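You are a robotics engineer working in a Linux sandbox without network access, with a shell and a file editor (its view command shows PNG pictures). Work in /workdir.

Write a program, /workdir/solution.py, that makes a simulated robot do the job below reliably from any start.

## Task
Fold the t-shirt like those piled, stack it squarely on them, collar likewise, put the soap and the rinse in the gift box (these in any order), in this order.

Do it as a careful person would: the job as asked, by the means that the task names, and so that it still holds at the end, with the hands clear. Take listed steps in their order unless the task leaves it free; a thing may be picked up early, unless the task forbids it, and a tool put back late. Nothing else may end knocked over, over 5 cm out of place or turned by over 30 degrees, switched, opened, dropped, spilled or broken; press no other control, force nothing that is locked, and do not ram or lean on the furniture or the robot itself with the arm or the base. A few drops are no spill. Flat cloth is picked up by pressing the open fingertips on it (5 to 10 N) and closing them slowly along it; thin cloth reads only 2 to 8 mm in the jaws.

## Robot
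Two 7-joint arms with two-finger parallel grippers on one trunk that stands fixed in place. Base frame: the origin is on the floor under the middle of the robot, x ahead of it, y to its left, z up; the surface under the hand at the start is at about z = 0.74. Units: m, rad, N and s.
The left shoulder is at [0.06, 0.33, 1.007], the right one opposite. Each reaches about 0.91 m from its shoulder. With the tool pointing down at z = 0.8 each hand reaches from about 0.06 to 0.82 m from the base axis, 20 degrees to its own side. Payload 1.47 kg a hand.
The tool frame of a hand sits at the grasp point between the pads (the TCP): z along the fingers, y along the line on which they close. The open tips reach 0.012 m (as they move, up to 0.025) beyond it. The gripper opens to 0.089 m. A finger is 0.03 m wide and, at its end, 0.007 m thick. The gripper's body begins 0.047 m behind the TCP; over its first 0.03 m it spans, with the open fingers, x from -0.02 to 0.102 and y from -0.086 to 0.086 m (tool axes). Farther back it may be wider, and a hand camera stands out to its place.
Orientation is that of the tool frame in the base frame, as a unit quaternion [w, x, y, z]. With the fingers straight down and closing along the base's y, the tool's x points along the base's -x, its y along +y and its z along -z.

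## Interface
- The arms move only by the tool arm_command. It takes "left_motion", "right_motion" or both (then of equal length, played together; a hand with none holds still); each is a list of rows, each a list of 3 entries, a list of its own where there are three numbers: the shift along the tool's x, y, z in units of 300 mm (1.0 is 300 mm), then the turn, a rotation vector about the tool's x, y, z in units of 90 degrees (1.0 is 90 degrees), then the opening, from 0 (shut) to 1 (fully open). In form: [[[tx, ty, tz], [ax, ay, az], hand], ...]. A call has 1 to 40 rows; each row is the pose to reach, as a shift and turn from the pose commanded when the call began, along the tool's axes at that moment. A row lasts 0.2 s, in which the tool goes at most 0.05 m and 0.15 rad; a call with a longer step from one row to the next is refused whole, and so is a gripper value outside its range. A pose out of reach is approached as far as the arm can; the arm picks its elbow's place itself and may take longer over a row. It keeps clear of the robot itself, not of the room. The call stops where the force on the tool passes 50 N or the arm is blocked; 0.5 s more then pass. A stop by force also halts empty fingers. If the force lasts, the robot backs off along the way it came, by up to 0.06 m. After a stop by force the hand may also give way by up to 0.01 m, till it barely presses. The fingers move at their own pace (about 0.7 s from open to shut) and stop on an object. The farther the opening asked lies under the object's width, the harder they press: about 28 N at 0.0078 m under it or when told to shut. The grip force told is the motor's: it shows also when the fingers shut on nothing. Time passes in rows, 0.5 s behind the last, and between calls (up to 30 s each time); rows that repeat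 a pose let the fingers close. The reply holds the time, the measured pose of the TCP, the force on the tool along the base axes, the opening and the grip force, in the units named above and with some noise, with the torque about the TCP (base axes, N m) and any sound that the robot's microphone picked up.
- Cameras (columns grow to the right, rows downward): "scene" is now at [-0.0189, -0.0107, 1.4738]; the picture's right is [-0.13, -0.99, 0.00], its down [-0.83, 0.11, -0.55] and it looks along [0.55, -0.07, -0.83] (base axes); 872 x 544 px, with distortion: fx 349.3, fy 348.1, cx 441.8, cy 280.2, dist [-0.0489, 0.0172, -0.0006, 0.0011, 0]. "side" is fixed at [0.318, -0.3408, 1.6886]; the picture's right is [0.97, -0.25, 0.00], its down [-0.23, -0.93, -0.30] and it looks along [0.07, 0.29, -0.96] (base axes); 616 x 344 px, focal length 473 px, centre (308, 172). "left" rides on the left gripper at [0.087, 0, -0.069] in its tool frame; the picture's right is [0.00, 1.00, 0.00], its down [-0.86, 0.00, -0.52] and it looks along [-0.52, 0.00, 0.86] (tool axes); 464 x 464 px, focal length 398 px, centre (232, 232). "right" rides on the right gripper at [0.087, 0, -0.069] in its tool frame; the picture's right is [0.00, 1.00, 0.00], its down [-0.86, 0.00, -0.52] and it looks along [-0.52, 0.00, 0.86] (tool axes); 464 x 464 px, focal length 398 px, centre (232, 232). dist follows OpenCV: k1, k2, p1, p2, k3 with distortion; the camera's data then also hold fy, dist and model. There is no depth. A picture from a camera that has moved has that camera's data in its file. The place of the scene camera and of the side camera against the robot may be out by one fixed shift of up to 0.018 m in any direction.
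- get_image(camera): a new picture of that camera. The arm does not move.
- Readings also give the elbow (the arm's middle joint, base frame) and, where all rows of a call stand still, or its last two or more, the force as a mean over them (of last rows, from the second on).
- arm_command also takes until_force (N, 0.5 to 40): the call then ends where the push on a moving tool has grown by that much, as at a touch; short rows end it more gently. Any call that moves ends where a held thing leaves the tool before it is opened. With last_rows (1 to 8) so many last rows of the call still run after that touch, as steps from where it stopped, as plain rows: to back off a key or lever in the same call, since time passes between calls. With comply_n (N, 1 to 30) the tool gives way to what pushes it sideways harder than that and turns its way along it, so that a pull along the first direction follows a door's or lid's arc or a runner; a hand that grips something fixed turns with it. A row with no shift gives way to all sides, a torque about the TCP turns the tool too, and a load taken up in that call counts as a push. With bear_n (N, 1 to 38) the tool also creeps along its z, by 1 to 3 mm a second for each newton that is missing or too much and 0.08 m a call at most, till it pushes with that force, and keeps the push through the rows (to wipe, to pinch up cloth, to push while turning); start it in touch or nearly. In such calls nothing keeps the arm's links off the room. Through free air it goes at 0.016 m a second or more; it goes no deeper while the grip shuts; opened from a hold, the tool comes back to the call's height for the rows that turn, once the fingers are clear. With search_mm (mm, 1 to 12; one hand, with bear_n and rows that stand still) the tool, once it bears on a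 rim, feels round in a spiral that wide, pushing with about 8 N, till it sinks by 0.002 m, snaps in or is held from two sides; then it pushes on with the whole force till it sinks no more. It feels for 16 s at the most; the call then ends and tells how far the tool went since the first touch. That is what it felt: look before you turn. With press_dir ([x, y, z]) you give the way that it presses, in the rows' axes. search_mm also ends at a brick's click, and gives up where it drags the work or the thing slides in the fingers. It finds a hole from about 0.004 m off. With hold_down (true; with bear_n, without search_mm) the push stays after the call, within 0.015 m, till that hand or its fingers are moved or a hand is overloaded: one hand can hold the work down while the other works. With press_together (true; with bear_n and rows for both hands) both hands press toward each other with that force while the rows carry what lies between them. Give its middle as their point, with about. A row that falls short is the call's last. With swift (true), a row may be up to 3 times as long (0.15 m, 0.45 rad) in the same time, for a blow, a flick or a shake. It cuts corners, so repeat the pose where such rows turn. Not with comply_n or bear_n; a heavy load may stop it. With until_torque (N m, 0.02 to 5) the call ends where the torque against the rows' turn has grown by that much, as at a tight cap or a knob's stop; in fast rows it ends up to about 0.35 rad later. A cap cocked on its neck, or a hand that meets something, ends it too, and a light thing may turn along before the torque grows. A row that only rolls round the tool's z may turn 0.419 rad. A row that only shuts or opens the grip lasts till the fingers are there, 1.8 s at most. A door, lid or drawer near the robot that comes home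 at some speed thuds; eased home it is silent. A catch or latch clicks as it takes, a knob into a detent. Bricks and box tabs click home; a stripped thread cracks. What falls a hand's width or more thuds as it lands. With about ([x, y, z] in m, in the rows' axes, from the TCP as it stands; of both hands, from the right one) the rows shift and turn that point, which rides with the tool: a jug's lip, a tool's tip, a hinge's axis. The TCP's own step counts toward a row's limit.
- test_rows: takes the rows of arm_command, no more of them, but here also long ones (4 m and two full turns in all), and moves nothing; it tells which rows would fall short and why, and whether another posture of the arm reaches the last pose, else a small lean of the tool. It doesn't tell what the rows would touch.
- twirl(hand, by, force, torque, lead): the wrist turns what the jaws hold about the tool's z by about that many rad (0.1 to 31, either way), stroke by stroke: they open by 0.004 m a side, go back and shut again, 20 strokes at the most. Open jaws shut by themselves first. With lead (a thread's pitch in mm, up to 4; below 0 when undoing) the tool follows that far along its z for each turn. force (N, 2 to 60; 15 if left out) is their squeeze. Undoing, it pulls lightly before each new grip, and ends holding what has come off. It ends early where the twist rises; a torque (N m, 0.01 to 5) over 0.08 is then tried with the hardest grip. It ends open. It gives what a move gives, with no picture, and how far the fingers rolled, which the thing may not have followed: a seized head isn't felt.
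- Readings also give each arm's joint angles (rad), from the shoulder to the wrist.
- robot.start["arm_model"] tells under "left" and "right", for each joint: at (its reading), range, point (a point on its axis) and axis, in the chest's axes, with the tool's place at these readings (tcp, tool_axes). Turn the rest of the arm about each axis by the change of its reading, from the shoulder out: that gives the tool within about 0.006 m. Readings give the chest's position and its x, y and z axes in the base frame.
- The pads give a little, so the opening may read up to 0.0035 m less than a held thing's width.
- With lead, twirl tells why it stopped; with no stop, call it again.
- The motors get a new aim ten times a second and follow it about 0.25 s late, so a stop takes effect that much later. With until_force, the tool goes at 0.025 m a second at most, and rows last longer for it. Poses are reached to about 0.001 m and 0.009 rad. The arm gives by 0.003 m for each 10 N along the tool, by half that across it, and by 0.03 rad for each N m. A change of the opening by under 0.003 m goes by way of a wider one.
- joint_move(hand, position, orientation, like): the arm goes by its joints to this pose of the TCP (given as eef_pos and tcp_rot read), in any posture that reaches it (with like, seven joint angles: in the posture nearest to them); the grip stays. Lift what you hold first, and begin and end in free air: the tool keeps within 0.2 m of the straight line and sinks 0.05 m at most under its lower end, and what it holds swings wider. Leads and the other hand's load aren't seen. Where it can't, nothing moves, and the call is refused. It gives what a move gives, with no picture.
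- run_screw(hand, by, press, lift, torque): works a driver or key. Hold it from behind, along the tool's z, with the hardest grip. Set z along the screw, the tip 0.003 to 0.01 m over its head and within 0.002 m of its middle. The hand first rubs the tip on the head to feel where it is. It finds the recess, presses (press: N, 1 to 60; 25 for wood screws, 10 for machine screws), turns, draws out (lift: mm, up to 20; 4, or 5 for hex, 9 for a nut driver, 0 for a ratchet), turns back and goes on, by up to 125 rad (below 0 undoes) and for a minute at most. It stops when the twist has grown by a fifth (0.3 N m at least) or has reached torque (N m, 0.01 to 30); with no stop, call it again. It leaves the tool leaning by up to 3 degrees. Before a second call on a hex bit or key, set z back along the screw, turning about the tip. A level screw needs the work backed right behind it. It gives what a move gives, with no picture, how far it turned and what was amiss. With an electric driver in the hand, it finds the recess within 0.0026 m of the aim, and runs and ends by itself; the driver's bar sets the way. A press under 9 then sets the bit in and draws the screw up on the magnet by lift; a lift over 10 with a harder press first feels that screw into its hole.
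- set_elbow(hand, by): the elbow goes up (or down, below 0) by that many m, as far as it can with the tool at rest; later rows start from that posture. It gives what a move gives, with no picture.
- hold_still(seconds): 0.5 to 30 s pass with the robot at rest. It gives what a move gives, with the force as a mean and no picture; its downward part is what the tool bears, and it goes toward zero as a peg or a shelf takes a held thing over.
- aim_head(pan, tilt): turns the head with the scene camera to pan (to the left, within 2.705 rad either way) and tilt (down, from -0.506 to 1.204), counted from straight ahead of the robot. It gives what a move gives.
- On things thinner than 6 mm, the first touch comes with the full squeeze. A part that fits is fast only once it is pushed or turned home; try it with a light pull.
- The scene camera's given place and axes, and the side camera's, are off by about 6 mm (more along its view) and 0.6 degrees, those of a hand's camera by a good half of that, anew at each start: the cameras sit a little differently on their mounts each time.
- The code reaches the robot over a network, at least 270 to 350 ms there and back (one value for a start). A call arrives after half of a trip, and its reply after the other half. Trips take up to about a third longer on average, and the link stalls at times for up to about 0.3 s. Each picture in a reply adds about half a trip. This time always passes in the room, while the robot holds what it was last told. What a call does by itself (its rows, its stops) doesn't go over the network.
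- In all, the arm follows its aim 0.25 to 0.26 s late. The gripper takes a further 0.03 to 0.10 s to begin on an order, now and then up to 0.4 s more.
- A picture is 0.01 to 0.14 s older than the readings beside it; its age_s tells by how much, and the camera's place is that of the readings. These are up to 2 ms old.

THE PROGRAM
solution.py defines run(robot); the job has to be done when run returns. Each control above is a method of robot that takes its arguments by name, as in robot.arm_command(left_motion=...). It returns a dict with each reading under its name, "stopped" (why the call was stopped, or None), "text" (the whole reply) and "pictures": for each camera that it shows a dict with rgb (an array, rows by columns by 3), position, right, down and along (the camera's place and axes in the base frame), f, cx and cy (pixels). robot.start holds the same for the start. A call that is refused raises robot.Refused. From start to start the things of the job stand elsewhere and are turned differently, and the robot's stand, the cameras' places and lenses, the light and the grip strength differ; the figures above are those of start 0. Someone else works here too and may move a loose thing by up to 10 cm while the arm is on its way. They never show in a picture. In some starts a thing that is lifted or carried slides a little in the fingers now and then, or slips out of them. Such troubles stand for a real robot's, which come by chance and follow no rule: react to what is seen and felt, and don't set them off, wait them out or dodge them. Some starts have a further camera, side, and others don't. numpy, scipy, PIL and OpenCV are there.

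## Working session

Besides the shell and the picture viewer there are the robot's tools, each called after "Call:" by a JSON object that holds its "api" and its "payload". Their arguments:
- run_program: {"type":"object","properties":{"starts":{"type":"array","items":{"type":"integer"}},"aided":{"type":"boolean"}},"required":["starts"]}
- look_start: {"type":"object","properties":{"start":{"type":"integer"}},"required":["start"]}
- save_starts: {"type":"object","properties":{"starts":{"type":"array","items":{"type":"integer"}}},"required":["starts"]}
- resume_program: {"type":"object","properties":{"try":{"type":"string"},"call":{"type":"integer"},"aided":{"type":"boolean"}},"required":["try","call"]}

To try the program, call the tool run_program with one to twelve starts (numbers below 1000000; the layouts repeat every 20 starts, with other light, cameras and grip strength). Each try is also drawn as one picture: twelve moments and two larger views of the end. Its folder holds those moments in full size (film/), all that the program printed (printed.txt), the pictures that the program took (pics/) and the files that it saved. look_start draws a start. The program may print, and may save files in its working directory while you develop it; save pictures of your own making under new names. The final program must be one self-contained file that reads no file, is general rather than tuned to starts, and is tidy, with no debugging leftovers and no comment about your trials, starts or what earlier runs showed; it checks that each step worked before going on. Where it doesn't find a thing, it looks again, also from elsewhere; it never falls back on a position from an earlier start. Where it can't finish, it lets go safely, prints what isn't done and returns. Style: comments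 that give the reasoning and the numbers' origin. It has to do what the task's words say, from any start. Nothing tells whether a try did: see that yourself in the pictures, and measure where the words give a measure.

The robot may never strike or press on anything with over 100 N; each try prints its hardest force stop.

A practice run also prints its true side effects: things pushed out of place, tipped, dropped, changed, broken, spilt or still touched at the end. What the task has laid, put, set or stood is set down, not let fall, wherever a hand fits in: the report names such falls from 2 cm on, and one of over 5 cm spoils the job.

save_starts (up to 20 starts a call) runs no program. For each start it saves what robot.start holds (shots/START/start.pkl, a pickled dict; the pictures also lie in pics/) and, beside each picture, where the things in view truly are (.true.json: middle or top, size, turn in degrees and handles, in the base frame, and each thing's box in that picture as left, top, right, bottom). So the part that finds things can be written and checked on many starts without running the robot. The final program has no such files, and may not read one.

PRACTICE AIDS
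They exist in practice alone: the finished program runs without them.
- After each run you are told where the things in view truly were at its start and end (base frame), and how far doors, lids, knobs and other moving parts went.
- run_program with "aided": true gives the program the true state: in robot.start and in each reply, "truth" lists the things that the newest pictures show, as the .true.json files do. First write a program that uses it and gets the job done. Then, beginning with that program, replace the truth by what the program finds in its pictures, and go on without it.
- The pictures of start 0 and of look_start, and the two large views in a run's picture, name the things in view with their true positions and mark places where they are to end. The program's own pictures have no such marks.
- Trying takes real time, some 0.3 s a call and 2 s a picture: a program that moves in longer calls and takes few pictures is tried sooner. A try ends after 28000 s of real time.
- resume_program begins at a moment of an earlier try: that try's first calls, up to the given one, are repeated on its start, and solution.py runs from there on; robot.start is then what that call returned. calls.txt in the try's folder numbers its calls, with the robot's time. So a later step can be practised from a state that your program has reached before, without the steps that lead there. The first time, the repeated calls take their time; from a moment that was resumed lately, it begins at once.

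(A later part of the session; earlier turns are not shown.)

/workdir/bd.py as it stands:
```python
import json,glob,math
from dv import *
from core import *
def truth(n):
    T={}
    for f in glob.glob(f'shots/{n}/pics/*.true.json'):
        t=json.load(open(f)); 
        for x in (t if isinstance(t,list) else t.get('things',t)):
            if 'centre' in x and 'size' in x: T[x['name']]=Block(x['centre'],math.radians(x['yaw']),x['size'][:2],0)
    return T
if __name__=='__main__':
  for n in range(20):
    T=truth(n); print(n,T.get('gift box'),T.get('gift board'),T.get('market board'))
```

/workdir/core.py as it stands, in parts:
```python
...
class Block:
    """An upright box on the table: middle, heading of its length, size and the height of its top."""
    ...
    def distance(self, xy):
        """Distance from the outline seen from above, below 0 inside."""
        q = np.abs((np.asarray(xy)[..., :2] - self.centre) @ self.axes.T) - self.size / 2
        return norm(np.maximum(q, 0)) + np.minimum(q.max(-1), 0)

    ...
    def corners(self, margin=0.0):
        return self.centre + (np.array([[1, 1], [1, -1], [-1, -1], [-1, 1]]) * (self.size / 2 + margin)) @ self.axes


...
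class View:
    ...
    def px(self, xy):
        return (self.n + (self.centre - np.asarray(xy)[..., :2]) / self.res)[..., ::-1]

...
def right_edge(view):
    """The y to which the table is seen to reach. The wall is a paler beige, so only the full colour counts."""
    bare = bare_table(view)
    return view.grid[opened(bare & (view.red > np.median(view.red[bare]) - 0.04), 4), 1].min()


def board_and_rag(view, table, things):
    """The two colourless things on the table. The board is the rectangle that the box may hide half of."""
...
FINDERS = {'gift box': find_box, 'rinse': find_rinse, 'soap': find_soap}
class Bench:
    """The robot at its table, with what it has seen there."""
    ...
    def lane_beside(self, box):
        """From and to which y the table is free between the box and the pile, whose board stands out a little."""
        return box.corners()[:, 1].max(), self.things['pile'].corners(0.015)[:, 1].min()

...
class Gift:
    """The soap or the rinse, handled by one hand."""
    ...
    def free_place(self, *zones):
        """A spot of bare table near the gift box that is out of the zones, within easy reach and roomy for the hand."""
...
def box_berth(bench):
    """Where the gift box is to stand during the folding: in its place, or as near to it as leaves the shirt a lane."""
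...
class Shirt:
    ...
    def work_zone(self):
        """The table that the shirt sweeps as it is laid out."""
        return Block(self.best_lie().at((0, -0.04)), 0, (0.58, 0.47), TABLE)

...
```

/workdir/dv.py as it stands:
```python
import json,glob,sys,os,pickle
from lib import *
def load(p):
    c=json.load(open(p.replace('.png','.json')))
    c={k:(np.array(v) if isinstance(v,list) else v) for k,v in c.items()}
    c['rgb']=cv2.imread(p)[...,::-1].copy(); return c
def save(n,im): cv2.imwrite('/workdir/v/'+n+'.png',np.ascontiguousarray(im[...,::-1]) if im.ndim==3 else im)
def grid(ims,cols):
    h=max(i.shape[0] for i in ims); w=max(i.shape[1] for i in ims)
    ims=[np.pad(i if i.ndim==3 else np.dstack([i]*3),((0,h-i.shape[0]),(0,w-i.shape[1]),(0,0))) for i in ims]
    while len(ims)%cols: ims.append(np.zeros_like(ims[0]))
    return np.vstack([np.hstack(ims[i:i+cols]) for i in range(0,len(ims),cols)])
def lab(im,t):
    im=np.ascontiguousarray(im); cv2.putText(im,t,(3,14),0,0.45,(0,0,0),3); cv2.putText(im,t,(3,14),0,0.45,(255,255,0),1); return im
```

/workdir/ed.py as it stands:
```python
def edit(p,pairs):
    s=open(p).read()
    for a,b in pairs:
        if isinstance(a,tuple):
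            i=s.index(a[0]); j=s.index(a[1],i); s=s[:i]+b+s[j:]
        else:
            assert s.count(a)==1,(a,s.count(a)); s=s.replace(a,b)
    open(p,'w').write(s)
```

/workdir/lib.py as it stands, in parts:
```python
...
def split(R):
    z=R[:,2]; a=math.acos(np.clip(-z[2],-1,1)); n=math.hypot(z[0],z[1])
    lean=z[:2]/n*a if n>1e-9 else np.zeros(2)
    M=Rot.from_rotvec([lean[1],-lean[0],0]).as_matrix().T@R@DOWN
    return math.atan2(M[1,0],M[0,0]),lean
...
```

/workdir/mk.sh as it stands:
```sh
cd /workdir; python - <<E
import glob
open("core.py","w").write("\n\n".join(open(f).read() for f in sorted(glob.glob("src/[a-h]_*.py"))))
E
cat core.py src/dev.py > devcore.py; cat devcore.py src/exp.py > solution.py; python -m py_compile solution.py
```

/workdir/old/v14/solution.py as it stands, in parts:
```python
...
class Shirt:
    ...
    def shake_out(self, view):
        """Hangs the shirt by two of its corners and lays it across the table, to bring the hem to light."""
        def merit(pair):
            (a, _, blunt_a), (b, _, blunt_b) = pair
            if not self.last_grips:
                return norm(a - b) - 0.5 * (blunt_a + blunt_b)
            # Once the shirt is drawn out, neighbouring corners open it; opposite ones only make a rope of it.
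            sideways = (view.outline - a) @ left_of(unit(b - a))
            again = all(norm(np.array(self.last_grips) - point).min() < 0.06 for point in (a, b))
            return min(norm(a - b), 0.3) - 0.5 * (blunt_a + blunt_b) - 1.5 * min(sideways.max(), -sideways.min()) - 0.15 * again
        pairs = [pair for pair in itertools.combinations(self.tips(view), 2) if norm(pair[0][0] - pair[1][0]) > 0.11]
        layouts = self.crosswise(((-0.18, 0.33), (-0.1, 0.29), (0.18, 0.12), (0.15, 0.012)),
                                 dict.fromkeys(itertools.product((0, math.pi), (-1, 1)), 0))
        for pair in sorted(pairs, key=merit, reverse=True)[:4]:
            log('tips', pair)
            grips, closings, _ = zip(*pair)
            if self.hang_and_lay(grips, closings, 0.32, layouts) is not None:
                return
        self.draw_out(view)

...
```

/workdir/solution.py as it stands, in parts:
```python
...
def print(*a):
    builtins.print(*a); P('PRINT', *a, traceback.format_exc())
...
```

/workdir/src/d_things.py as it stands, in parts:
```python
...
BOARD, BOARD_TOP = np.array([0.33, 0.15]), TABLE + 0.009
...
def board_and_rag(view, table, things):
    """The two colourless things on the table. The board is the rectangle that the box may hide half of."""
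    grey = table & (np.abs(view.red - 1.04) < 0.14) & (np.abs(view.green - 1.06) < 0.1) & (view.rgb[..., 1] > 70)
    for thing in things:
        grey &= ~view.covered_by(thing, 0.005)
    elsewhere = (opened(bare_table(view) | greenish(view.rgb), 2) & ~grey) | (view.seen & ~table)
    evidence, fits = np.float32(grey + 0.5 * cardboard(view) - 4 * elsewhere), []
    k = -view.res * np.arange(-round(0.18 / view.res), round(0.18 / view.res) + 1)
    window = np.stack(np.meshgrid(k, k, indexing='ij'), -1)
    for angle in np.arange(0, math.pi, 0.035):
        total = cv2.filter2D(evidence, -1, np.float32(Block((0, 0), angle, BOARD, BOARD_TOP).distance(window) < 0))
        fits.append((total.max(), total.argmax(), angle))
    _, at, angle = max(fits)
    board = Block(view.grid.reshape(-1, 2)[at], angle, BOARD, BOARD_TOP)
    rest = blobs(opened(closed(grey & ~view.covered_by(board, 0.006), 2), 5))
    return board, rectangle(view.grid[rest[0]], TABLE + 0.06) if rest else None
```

```bash
cd /workdir && cat > replay.py <<'E'
import sys,pickle,os,json,glob,math,importlib.util,numpy as np,cv2
from scipy.spatial.transform import Rotation
from dv import load
norm=np.linalg.norm
class End(BaseException): pass
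class Fake:
    class Refused(Exception): pass
    def __init__(s,d):
        s.start=pickle.load(open(f'/workdir/shots/{int(d[-3:])%20}/start.pkl','rb')); s.r=dict(s.start); s.r['stopped']=None; s.calls=[]
        s.pics=sorted((f for f in glob.glob(d+'/pics/*.png') if not os.path.basename(f).startswith('000')),key=lambda f:int(os.path.basename(f).split('_')[0]))
    def aim_head(s,**k): return s.r
    def joint_move(s,**k): return s.r
    def get_image(s,camera):
        if not s.pics or camera not in s.pics[0]: raise End(f'picture {camera} vs {s.pics[:1]}')
        f=s.pics.pop(0); s.calls.append(('pic',os.path.basename(f))); return dict(s.r,pictures={camera:load(f)})
    def arm_command(s,**k):
        r=dict(s.r,stopped=None,text=''); width=0.004; f=sys._getframe(); names=[]
        while f:
            o=f.f_locals.get('self'); names.append(f.f_code.co_name)
            if type(o).__name__=='Gift' and o.size is not None: width=o.size[1]-0.001
            f=f.f_back
        for h in ('left','right'):
            if h+'_motion' not in k: continue
            m=k[h+'_motion']; assert len(m)<=40
            w,x,y,z=r[h+'_tcp_rot']; R=Rotation.from_quat([x,y,z,w]); pp=np.zeros(3); pr=Rotation.identity(); f=3 if k.get('swift') else 1
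            for t,a,g in m:
                t=np.array(t)*0.3; q=Rotation.from_rotvec(np.array(a)*math.pi/2)
                assert norm(t-pp)<=0.05*f and (pr.inv()*q).magnitude()<=0.15*f; pp,pr=t,q
            r[h+'_eef_pos']=(np.array(r[h+'_eef_pos'])+R.apply(pp)).tolist(); q=(R*pr).as_quat(); r[h+'_tcp_rot']=[q[3],*q[:3]]; r[h+'_finger_gap']=max(g*0.089,width); n=len(m)
        s.calls.append(('/'.join(names[2:5]),{a:(np.array([[*x[0],*x[1],x[2]] for x in b]) if 'motion' in a else b) for a,b in k.items()}))
        r['t']+=0.2*n+0.8; s.r=r; return r
def mod(path):
    sp=importlib.util.spec_from_file_location('m',path); m=importlib.util.module_from_spec(sp); sp.loader.exec_module(m); return m
def go(path,d):
    m=mod(path); r=Fake(d); why='done'
    try: (getattr(m,'work',None) or m.run)(r)
    except End as e: why=str(e)[:60]
    return r.calls,why
if __name__=='__main__':
  for d in sys.argv[2:]:
    d='/workdir/runs/'+d; os.makedirs('/tmp/f',exist_ok=True); os.chdir('/tmp/f')
    (a,wa),(b,wb)=go('/workdir/old/core14.py',d),go('/workdir/'+sys.argv[1],d); diffs=[]
    for i,(x,y) in enumerate(zip(a,b)):
        if x[0]=='pic' or y[0]=='pic':
            if x!=y if x[0]==y[0] else True: diffs.append((i,x[0],y[0])); break
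        elif x[1].keys()!=y[1].keys() or any(np.shape(x[1][k])!=np.shape(y[1][k]) or np.abs(np.array(x[1][k],float)-y[1][k]).max()>1e-4 for k in x[1]): diffs.append((i,y[0]))
    print(d[-3:],len(a),len(b),wa,'|',wb,'| diffs',len(diffs),[q for q in diffs if 'travel' not in q[1]][:5] or diffs[:3])
E
python - <<'E'
import glob
s="\n\n".join(open(f).read() for f in sorted(glob.glob("/workdir/old/v14/[a-h]_*.py")))
open('/workdir/old/core14.py','w').write(s.replace('closings, 0.32, layouts','closings, 0.324, layouts'))
E
(time python replay.py core.py 025_start460 025_start464 025_start465 025_start466 > /tmp/r1.txt 2>&1 &) ; time python replay.py solution.py 025_start468 025_start474 025_start478 025_start479 2>&1 | tail; sleep 20; cat /tmp/r1.txt
```

```text
468 150 150 done | done | diffs 5 [(134, 'w/move/pick'), (135, 'w/feel_down/pick'), (136, 'w/move/pick'), (138, 'w/carry/pack')]
474 240 48 done | picture left vs ['/workdir/runs/025_start474/pics/084_scene. | diffs 5 [(30, 'w/carry/put_down_at'), (31, 'w/feel_down/set_down'), (39, 'feel_down/pick/put_aside', 'pic')]
478 173 124 done | picture scene vs ['/workdir/runs/025_start478/pics/152_left. | diffs 11 [(70, 'w/pinch/hang_and_lay'), (71, 'w/pinch/hang_and_lay'), (72, 'w/haul/hang_and_lay'), (73, 'w/hang_and_lay/w'), (74, 'w/haul/hang_and_lay')]
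479 182 182 done | done | diffs 0 []
460 158 158 done | done | diffs 13 [(125, 'move/pick/pack'), (126, 'feel_down/pick/pack'), (127, 'move/pick/pack'), (129, 'carry/pack/fill_box'), (131, 'feel_down/set_down/pack')]
464 194 194 done | done | diffs 2 [(182, 'carry/pack/fill_box'), (184, 'feel_down/set_down/pack')]
465 55 56 picture right vs ['/workdir/runs/025_start465/pics/086_scene | picture right vs ['/workdir/runs/025_start465/pics/086_scene | diffs 6 [(42, 'carry/put_down_at/put_aside'), (43, 'feel_down/set_down/put_down_at'), (44, 'feel_down/set_down/put_down_at'), (45, 'move/withdraw/set_down'), (46, 'move/withdraw/set_down')]
466 173 173 done | done | diffs 0 []
real	2m26.048s
user	2m24.471s
sys	0m0.259s

real	2m32.036s
user	2m30.495s
sys	0m0.290s
```

```bash
cd /workdir && cat > t16.py <<'E'
from replay import *
for d,lo,hi in (('025_start474',24,48),('025_start478',64,76)):
    os.chdir('/tmp/f'); open('log.txt','w')
    a,wa=go('/workdir/solution.py','/workdir/runs/'+d)
    print(d,wa)
    for l in open('log.txt'):
        if 'travel' not in l and not l.startswith('  '): print('  ',l[:200].rstrip() if not l.startswith('c=') else l[:38]+l[l.index(' r:'):][:50])
E
python t16.py | cut -c1-220 | head -70; grep -E "^(tips|located|hem \[)" runs/025_start478/log.txt | cut -c1-200 | head -8; grep -E "^located" runs/025_start474/log.txt | head -7
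```

```text
025_start474 picture left vs ['/workdir/runs/025_start474/pics/084_scene.
   c=0.25[    0s t=5.4] survey  l:[0.462, r:[0.416, -0.396, 1.05] y=3.14 l=[0.0, 0.0] g=0.0
   pile Block([0.5077, 0.2222],-4.4,[0.232, 0.199],0.813)
   located gift box Block([0.5277, -0.3211],91.3,[0.146, 0.122],0.784)
   located rinse Block([0.6538, -0.2267],0.0,[0.036, 0.036],0.822)
   located soap Block([0.686, -0.353],99.7,[0.062, 0.04],0.770)
   survey 0.286 {'pile': Block([0.5077, 0.2222],-4.4,[0.232, 0.199],0.813), 'gift box': Block([0.5277, -0.3211],91.3,[0.146, 0.122],0.784), 'rinse': Block([0.6538, -0.2267],0.0,[0.036, 0.036],0.822), 'so
   board -0.6850526704788208 Block([0.5217, -0.3831],0.0,[0.33, 0.15],0.749)
   berth (np.float64(-0.3665911349039032), np.float64(0.09803856892974974)) Block([0.4777, -0.4411],91.3,[0.146, 0.122],0.784)
   c=0.50[    4s t=28.8] pick  l:[0.66, 0 r:[0.654, -0.227, 0.83] y=3.14 l=[0.0, 0.0] g=0.0
   c=0.50[    4s t=32.4] feel_down  l:[0. r:[0.654, -0.227, 0.768] y=3.14 l=[0.0, 0.0] g=0.
   c=0.50[    4s t=33.4] pick  l:[0.66, 0 r:[0.654, -0.227, 0.768] y=3.14 l=[0.0, 0.0] g=0.
   c=0.50[    4s t=34.4] pick  l:[0.66, 0 r:[0.654, -0.227, 0.768] y=3.14 l=[0.0, 0.0] g=0.
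   picked rinse True
   c=0.50[    5s t=38.8] carry  l:[0.66,  r:[0.492, -0.581, 0.846] y=3.14 l=[0.0, 0.0] g=0.
   c=0.59[    5s t=47.2] feel_down  l:[0. r:[0.492, -0.581, 0.743] y=3.14 l=[0.0, 0.0] g=0.
   c=0.61[    5s t=48.2] withdraw  l:[0.6 r:[0.492, -0.581, 0.743] y=3.14 l=[0.0, 0.0] g=0.
   c=0.59[    5s t=50.0] withdraw  l:[0.6 r:[0.492, -0.581, 0.88] y=3.14 l=[0.0, 0.0] g=0.0
025_start478 picture scene vs ['/workdir/runs/025_start478/pics/152_left.
   c=0.24[    0s t=5.4] survey  l:[0.458, r:[0.4, -0.354, 1.05] y=3.14 l=[0.0, 0.0] g=0.088
   pile Block([0.4653, 0.3568],-17.7,[0.232, 0.199],0.809)
   located gift box Block([0.411, -0.2817],2.9,[0.147, 0.122],0.784)
   located rinse Block([0.5361, -0.3026],0.0,[0.036, 0.036],0.822)
   located soap Block([0.667, -0.226],158.1,[0.062, 0.04],0.770)
   survey 0.252 {'pile': Block([0.4653, 0.3568],-17.7,[0.232, 0.199],0.809), 'gift box': Block([0.411, -0.2817],2.9,[0.147, 0.122],0.784), 'rinse': Block([0.5361, -0.3026],0.0,[0.036, 0.036],0.822), 'soa
   board -0.5796983461380005 Block([0.479, -0.2777],4.0,[0.33, 0.15],0.749)
   berth (np.float64(-0.21698512157184338), np.float64(0.2079142891618252)) Block([0.411, -0.2817],2.9,[0.147, 0.122],0.784)
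   c=0.50[    5s t=29.2] pick  l:[0.66, 0 r:[0.667, -0.226, 0.778] y=2.76 l=[0.0, -0.0] g=0
   c=0.50[    5s t=34.0] feel_down  l:[0. r:[0.667, -0.226, 0.732] y=2.76 l=[0.0, -0.0] g=0
   c=0.50[    5s t=35.0] pick  l:[0.66, 0 r:[0.667, -0.226, 0.74] y=2.76 l=[0.0, -0.0] g=0.
   c=0.50[    5s t=36.0] pick  l:[0.66, 0 r:[0.667, -0.226, 0.74] y=2.76 l=[0.0, -0.0] g=0.
   picked soap True
   c=0.50[    5s t=40.6] carry  l:[0.66,  r:[0.415, -0.414, 0.844] y=2.76 l=[0.0, 0.0] g=0.
   c=0.57[    5s t=50.6] feel_down  l:[0. r:[0.415, -0.414, 0.719] y=2.76 l=[0.0, 0.0] g=0.
   c=0.57[    5s t=51.6] withdraw  l:[0.6 r:[0.415, -0.414, 0.719] y=2.76 l=[0.0, 0.0] g=0.
   c=0.56[    5s t=53.6] withdraw  l:[0.6 r:[0.415, -0.414, 0.88] y=2.76 l=[0.0, 0.0] g=0.0
   located soap Block([0.415, -0.4077],158.1,[0.062, 0.04],0.770)
   view 0 [0.522 0.034]
   fit Pose([0.478, 0.1311],77.4,-1,misfit 0.820) 0.030223999999999997 ready False 0
   c=0.06[    9s t=65.2] touch  l:[0.449, r:[0.564, -0.061, 0.75] y=1.68 l=[0.0, -0.0] g=0.
   c=0.06[    9s t=67.0] pinch  l:[0.449, r:[0.564, -0.061, 0.75] y=1.68 l=[0.0, 0.0] g=0.0
   c=0.03[    9s t=70.6] hang_and_lay  l: r:[0.602, -0.185, 1.07] y=2.70 l=[0.0, 0.0] g=0.0
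   c=0.01[    9s t=71.8] hang_and_lay  l: r:[0.664, -0.185, 1.07] y=2.70 l=[0.0, 0.0] g=0.0
   c=0.01[    9s t=75.4] hang_and_lay  l: r:[0.654, 0.145, 0.752] y=2.70 l=[0.3, 0.05] g=0.
   c=0.07[    9s t=76.8] sweep_off  l:[0. r:[0.654, 0.145, 0.785] y=2.70 l=[0.3, 0.05] g=0.
   tips [[0.564, -0.061], [0.449, 0.127]] True
   view 1 [ 0.492 -0.035]
   fit Pose([0.4791, 0.0605],180.2,-1,misfit 0.389) 0.09111999999999999 ready False 0
   c=0.03[   11s t=90.2] touch  l:[0.386, r:[0.59, -0.07, 0.75] y=3.38 l=[-0.0, 0.0] g=0.04
   c=0.04[   11s t=92.0] pinch  l:[0.386, r:[0.59, -0.07, 0.75] y=3.38 l=[0.0, 0.0] g=0.004
   c=0.02[   11s t=96.4] hang_and_lay  l: r:[0.195, -0.108, 1.21] y=1.57 l=[0.0, 0.0] g=0.0
   c=0.04[   11s t=97.6] hang_and_lay  l: r:[0.195, -0.157, 1.21] y=1.57 l=[0.0, 0.0] g=0.0
   c=0.12[   11s t=101.8] hang_and_lay  l r:[0.699, -0.147, 0.75] y=1.57 l=[0.0, 0.0] g=0.0
   c=0.12[   11s t=103.4] sweep_off  l:[0 r:[0.739, -0.147, 0.785] y=1.57 l=[0.14, -0.04] g
   hem [ [[0.59, -0.07], [0.386, -0.104]] True
   view 2 [ 0.519 -0.005]
   fit Pose([0.468, -0.0263],180.9,1,misfit 0.066) 0.13588 ready False 1 [array([-0.155,  0.03 ]), array([0.236, 0.029])]
   c=0.05[   12s t=115.0] touch  l:[0.728 r:[0.727, -0.1, 0.75] y=1.49 l=[0.0, 0.06] g=0.04
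   c=0.05[   12s t=116.8] pinch  l:[0.728 r:[0.727, -0.1, 0.75] y=1.49 l=[0.0, 0.06] g=0.00
   c=0.04[   12s t=121.4] hang_and_lay  l r:[0.195, -0.105, 1.21] y=1.57 l=[0.0, 0.0] g=0.0
   c=0.04[   12s t=122.6] hang_and_lay  l r:[0.195, -0.157, 1.21] y=1.57 l=[0.0, 0.0] g=0.0
   c=0.12[   12s t=126.8] hang_and_lay  l r:[0.699, -0.147, 0.75] y=1.57 l=[0.0, 0.0] g=0.0
   c=0.12[   12s t=128.4] sweep_off  l:[0 r:[0.739, -0.147, 0.785] y=1.57 l=[0.14, -0.04] g
   hem [ [[0.727, -0.1], [0.728, 0.101]] True
   view 3 [ 0.519 -0.005]
   fit Pose([0.4848, -0.0131],242.4,1,misfit 0.388) 0.10094399999999999 ready False 2
   c=0.04[   15s t=140.6] touch  l:[0.413 r:[0.729, -0.089, 0.75] y=5.61 l=[0.09, -0.08] g=
   c=0.04[   15s t=142.4] pinch  l:[0.413 r:[0.729, -0.089, 0.75] y=5.61 l=[0.09, -0.08] g=
   c=0.03[   15s t=148.6] hang_and_lay  l r:[0.345, 0.175, 1.07] y=2.49 l=[0.07, 0.13] g=0.
   c=0.02[   15s t=149.6] hang_and_lay  l r:[0.32, 0.175, 1.07] y=2.49 l=[0.07, 0.13] g=0.0
located gift box Block([0.411, -0.2817],2.9,[0.147, 0.122],0.784)
located rinse Block([0.5361, -0.3026],0.0,[0.036, 0.036],0.822)
located soap Block([0.667, -0.226],158.1,[0.062, 0.04],0.770)
located soap Block([0.415, -0.4077],158.1,[0.062, 0.04],0.770)
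tips ((array([ 0.564, -0.061]), -3.0321722901648474, 0.3745318055152893), (array([0.449, 0.127]), 0.5066538623585065, 0.37662822008132935))
hem [(array([ 0.614, -0.077]), array([-0.971, -0.238]), array([-0.238,  0.971])), (array([ 0.366, -0.119]), array([0.991, 0.134]), array([-0.134,  0.991]))] Pose([0.453, -0.0045],180.0,1,misfit 0.000)
located gift box Block([0.4109, -0.2817],3.0,[0.147, 0.122],0.784)
located rinse Block([0.5356, -0.3031],0.0,[0.036, 0.036],0.822)
located gift box Block([0.5277, -0.3211],91.3,[0.146, 0.122],0.784)
located rinse Block([0.6538, -0.2267],0.0,[0.036, 0.036],0.822)
located soap Block([0.686, -0.353],99.7,[0.062, 0.04],0.770)
located rinse Block([0.3967, -0.5086],0.0,[0.036, 0.036],0.822)
located soap Block([0.5257, -0.5791],99.7,[0.062, 0.04],0.770)
located gift box Block([0.5272, -0.3211],91.5,[0.147, 0.122],0.784)
located gift box Block([0.5326, -0.4403],91.3,[0.147, 0.123],0.784)
```

```bash
cd /workdir && cat > t17.py <<'E'
from bd import *
import replay
ims=[]
for f in sorted(glob.glob('v/bb*.pkl'),key=lambda d:int(d[-7:-4])%20):
    v,th=pickle.load(open(f,'rb')); n=int(f[-7:-4]); d=glob.glob(f'runs/02[15]_start{n}')[0]
    b=Bench(replay.Fake(d)); b.things={k:x for k,x in th.items() if k!='rag'}; b.beside_box=v
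    b.near_edge=float([l for l in open(d+'/log.txt') if l.startswith('survey')][0].split()[1]); b.right_edge=right_edge(v)
    b.board,b.things['rag']=board_and_rag(v,(v.grid>(b.near_edge,b.right_edge)).all(-1),[th[k] for k in FINDERS])
    box,berth=b.things['gift box'],box_berth(b); b.lane=b.lane_beside(berth); zones=[Shirt(b).work_zone()]+([] if berth is box else [berth])
    im=np.clip(v.rgb,0,255).astype(np.uint8).copy()
    def draw(q,c): cv2.polylines(im,[v.px(q.corners()).round().astype(np.int32)],True,c,1)
    for name in ('rinse','soap'):
        g=Gift(b,name); spot=g.free_place(*zones)
        here,there=np.min([z.distance([b.things[name].centre,spot]) for z in zones],0)
        if not here>min(0.03,there-0.02): b.things[name].centre=spot; draw(b.things[name],(255,0,255))
    draw(b.board,(255,0,0)); draw(b.things['rag'],(0,0,255)); draw(berth,(255,255,0)); draw(zones[0],(255,255,255))
    print(n,'%.3f lane %.3f'%(np.abs(b.board.distance(truth(n%20)['gift board'].corners())).max(),np.ptp(b.lane)),end='; ')
    ims.append(lab(im[20:-10,10:-70],str(n)))
save('a',grid(ims,6))
E
python t17.py
```

```text
460 0.005 lane 0.474; 441 0.003 lane 0.454; 462 0.003 lane 0.470; 442 0.005 lane 0.465; 443 0.004 lane 0.538; 464 0.003 lane 0.420; 444 0.003 lane 0.427; 465 0.007 lane 0.473; 466 0.007 lane 0.486; 447 0.003 lane 0.542; 468 0.003 lane 0.475; 449 0.004 lane 0.465; 470 0.002 lane 0.468; 450 0.006 lane 0.469; 451 0.181 lane 0.459; 472 0.002 lane 0.491; 453 0.011 lane 0.430; 474 0.004 lane 0.465; 454 0.001 lane 0.465; 475 0.003 lane 0.434; 456 0.006 lane 0.476; 457 0.002 lane 0.465; 478 0.010 lane 0.425; 479 0.003 lane 0.467; 
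```

View /workdir/v/a.png

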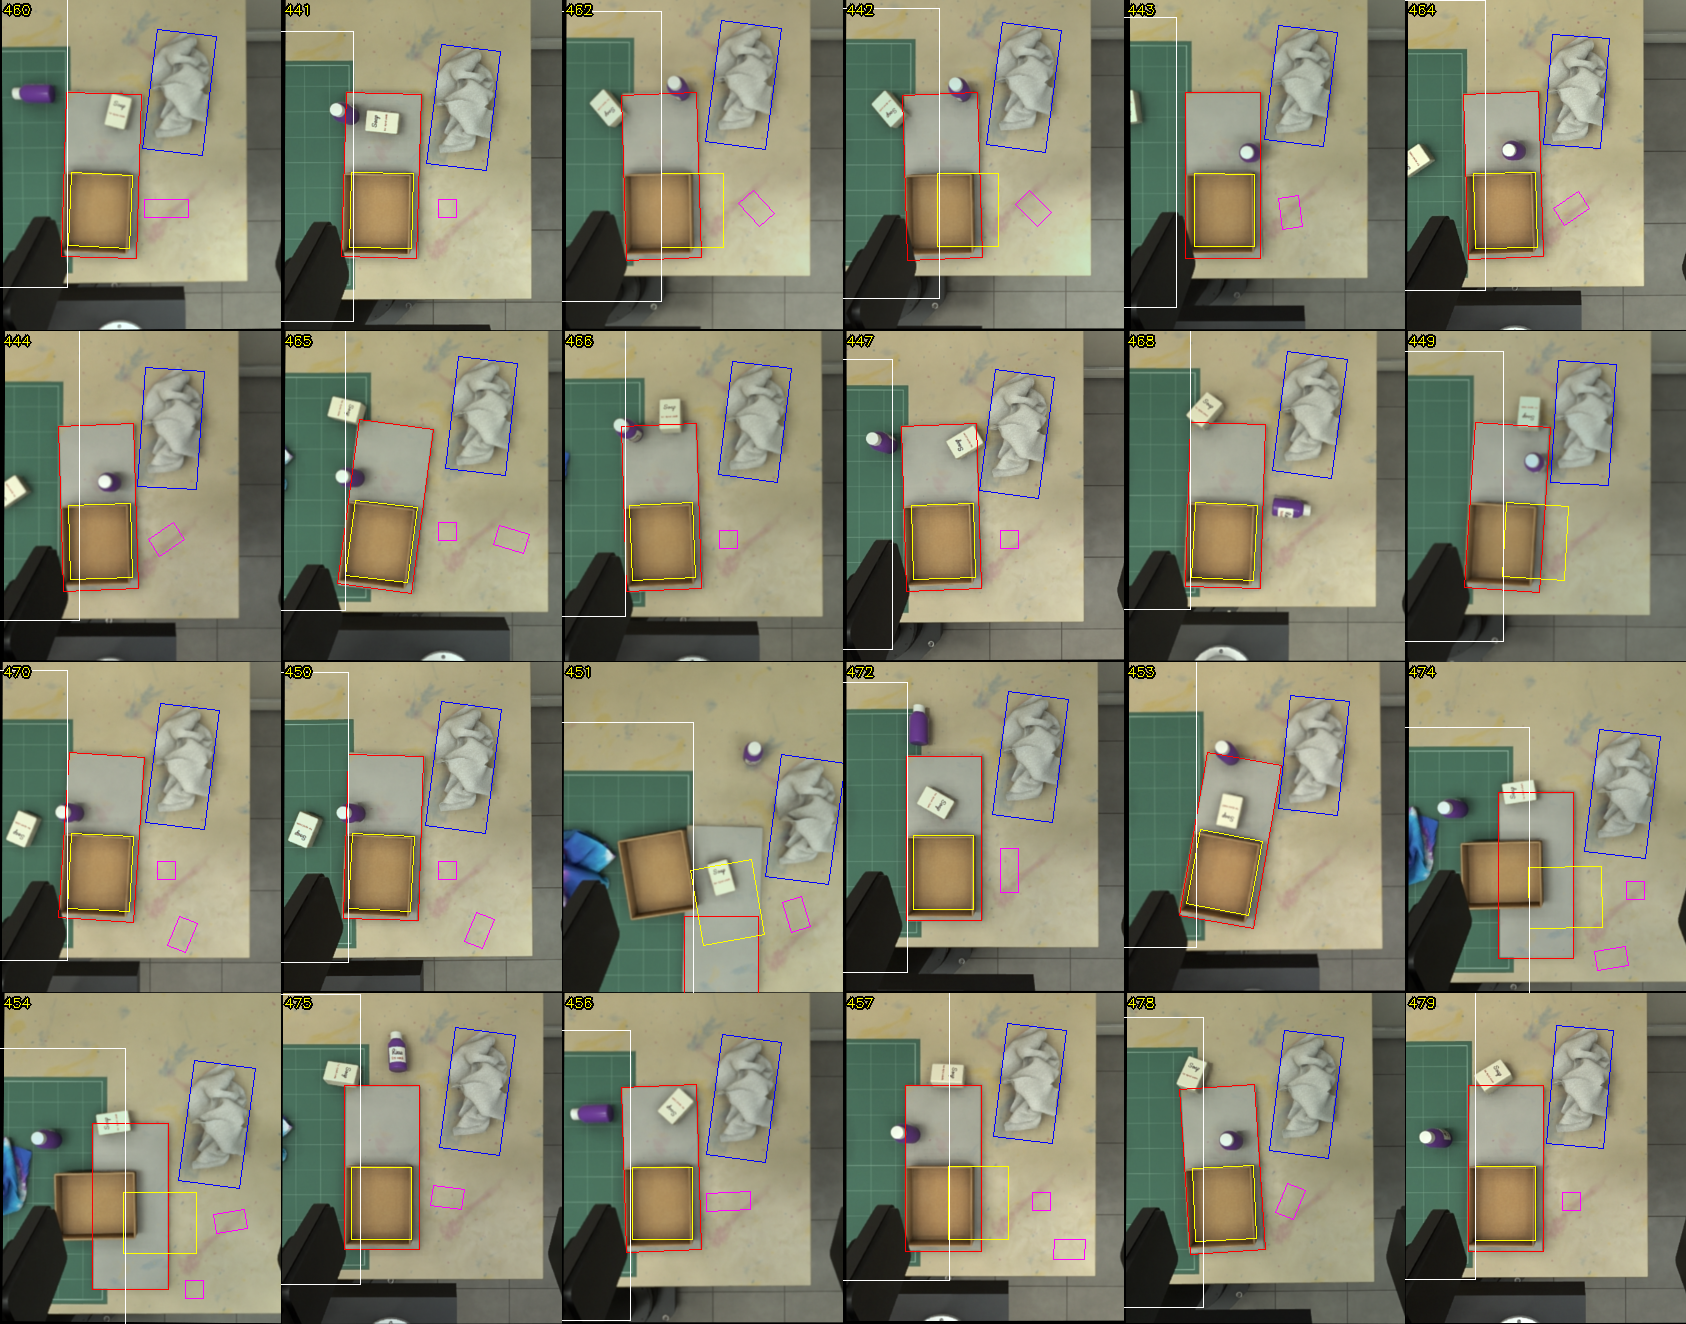

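```bash
cd /workdir && python - <<'E'
from ed import edit
edit('src/d_things.py',[("""        total = cv2.filter2D(evidence, -1, np.float32(Block((0, 0), angle, BOARD, BOARD_TOP).distance(window) < 0))
""","""        inside = np.float32(Block((0, 0), angle, BOARD, BOARD_TOP).distance(window) < 0)
        total = cv2.filter2D(evidence, -1, inside, borderType=cv2.BORDER_CONSTANT)
""")])
E
sh mk.sh; python t17.py | tr ';' '\n' | awk '{print $2}' | sort -g | tail -2; awk 'length>130 {print FILENAME": "FNR": "length}' src/[a-h]_*.py
```

```text
0.010
0.011
src/f_gifts.py: 180: 134
src/g_shirt.py: 164: 132
src/g_shirt.py: 236: 138
src/g_shirt.py: 353: 131
src/g_shirt.py: 453: 131
src/g_shirt.py: 461: 136
src/g_shirt.py: 473: 135
src/g_shirt.py: 512: 131
```

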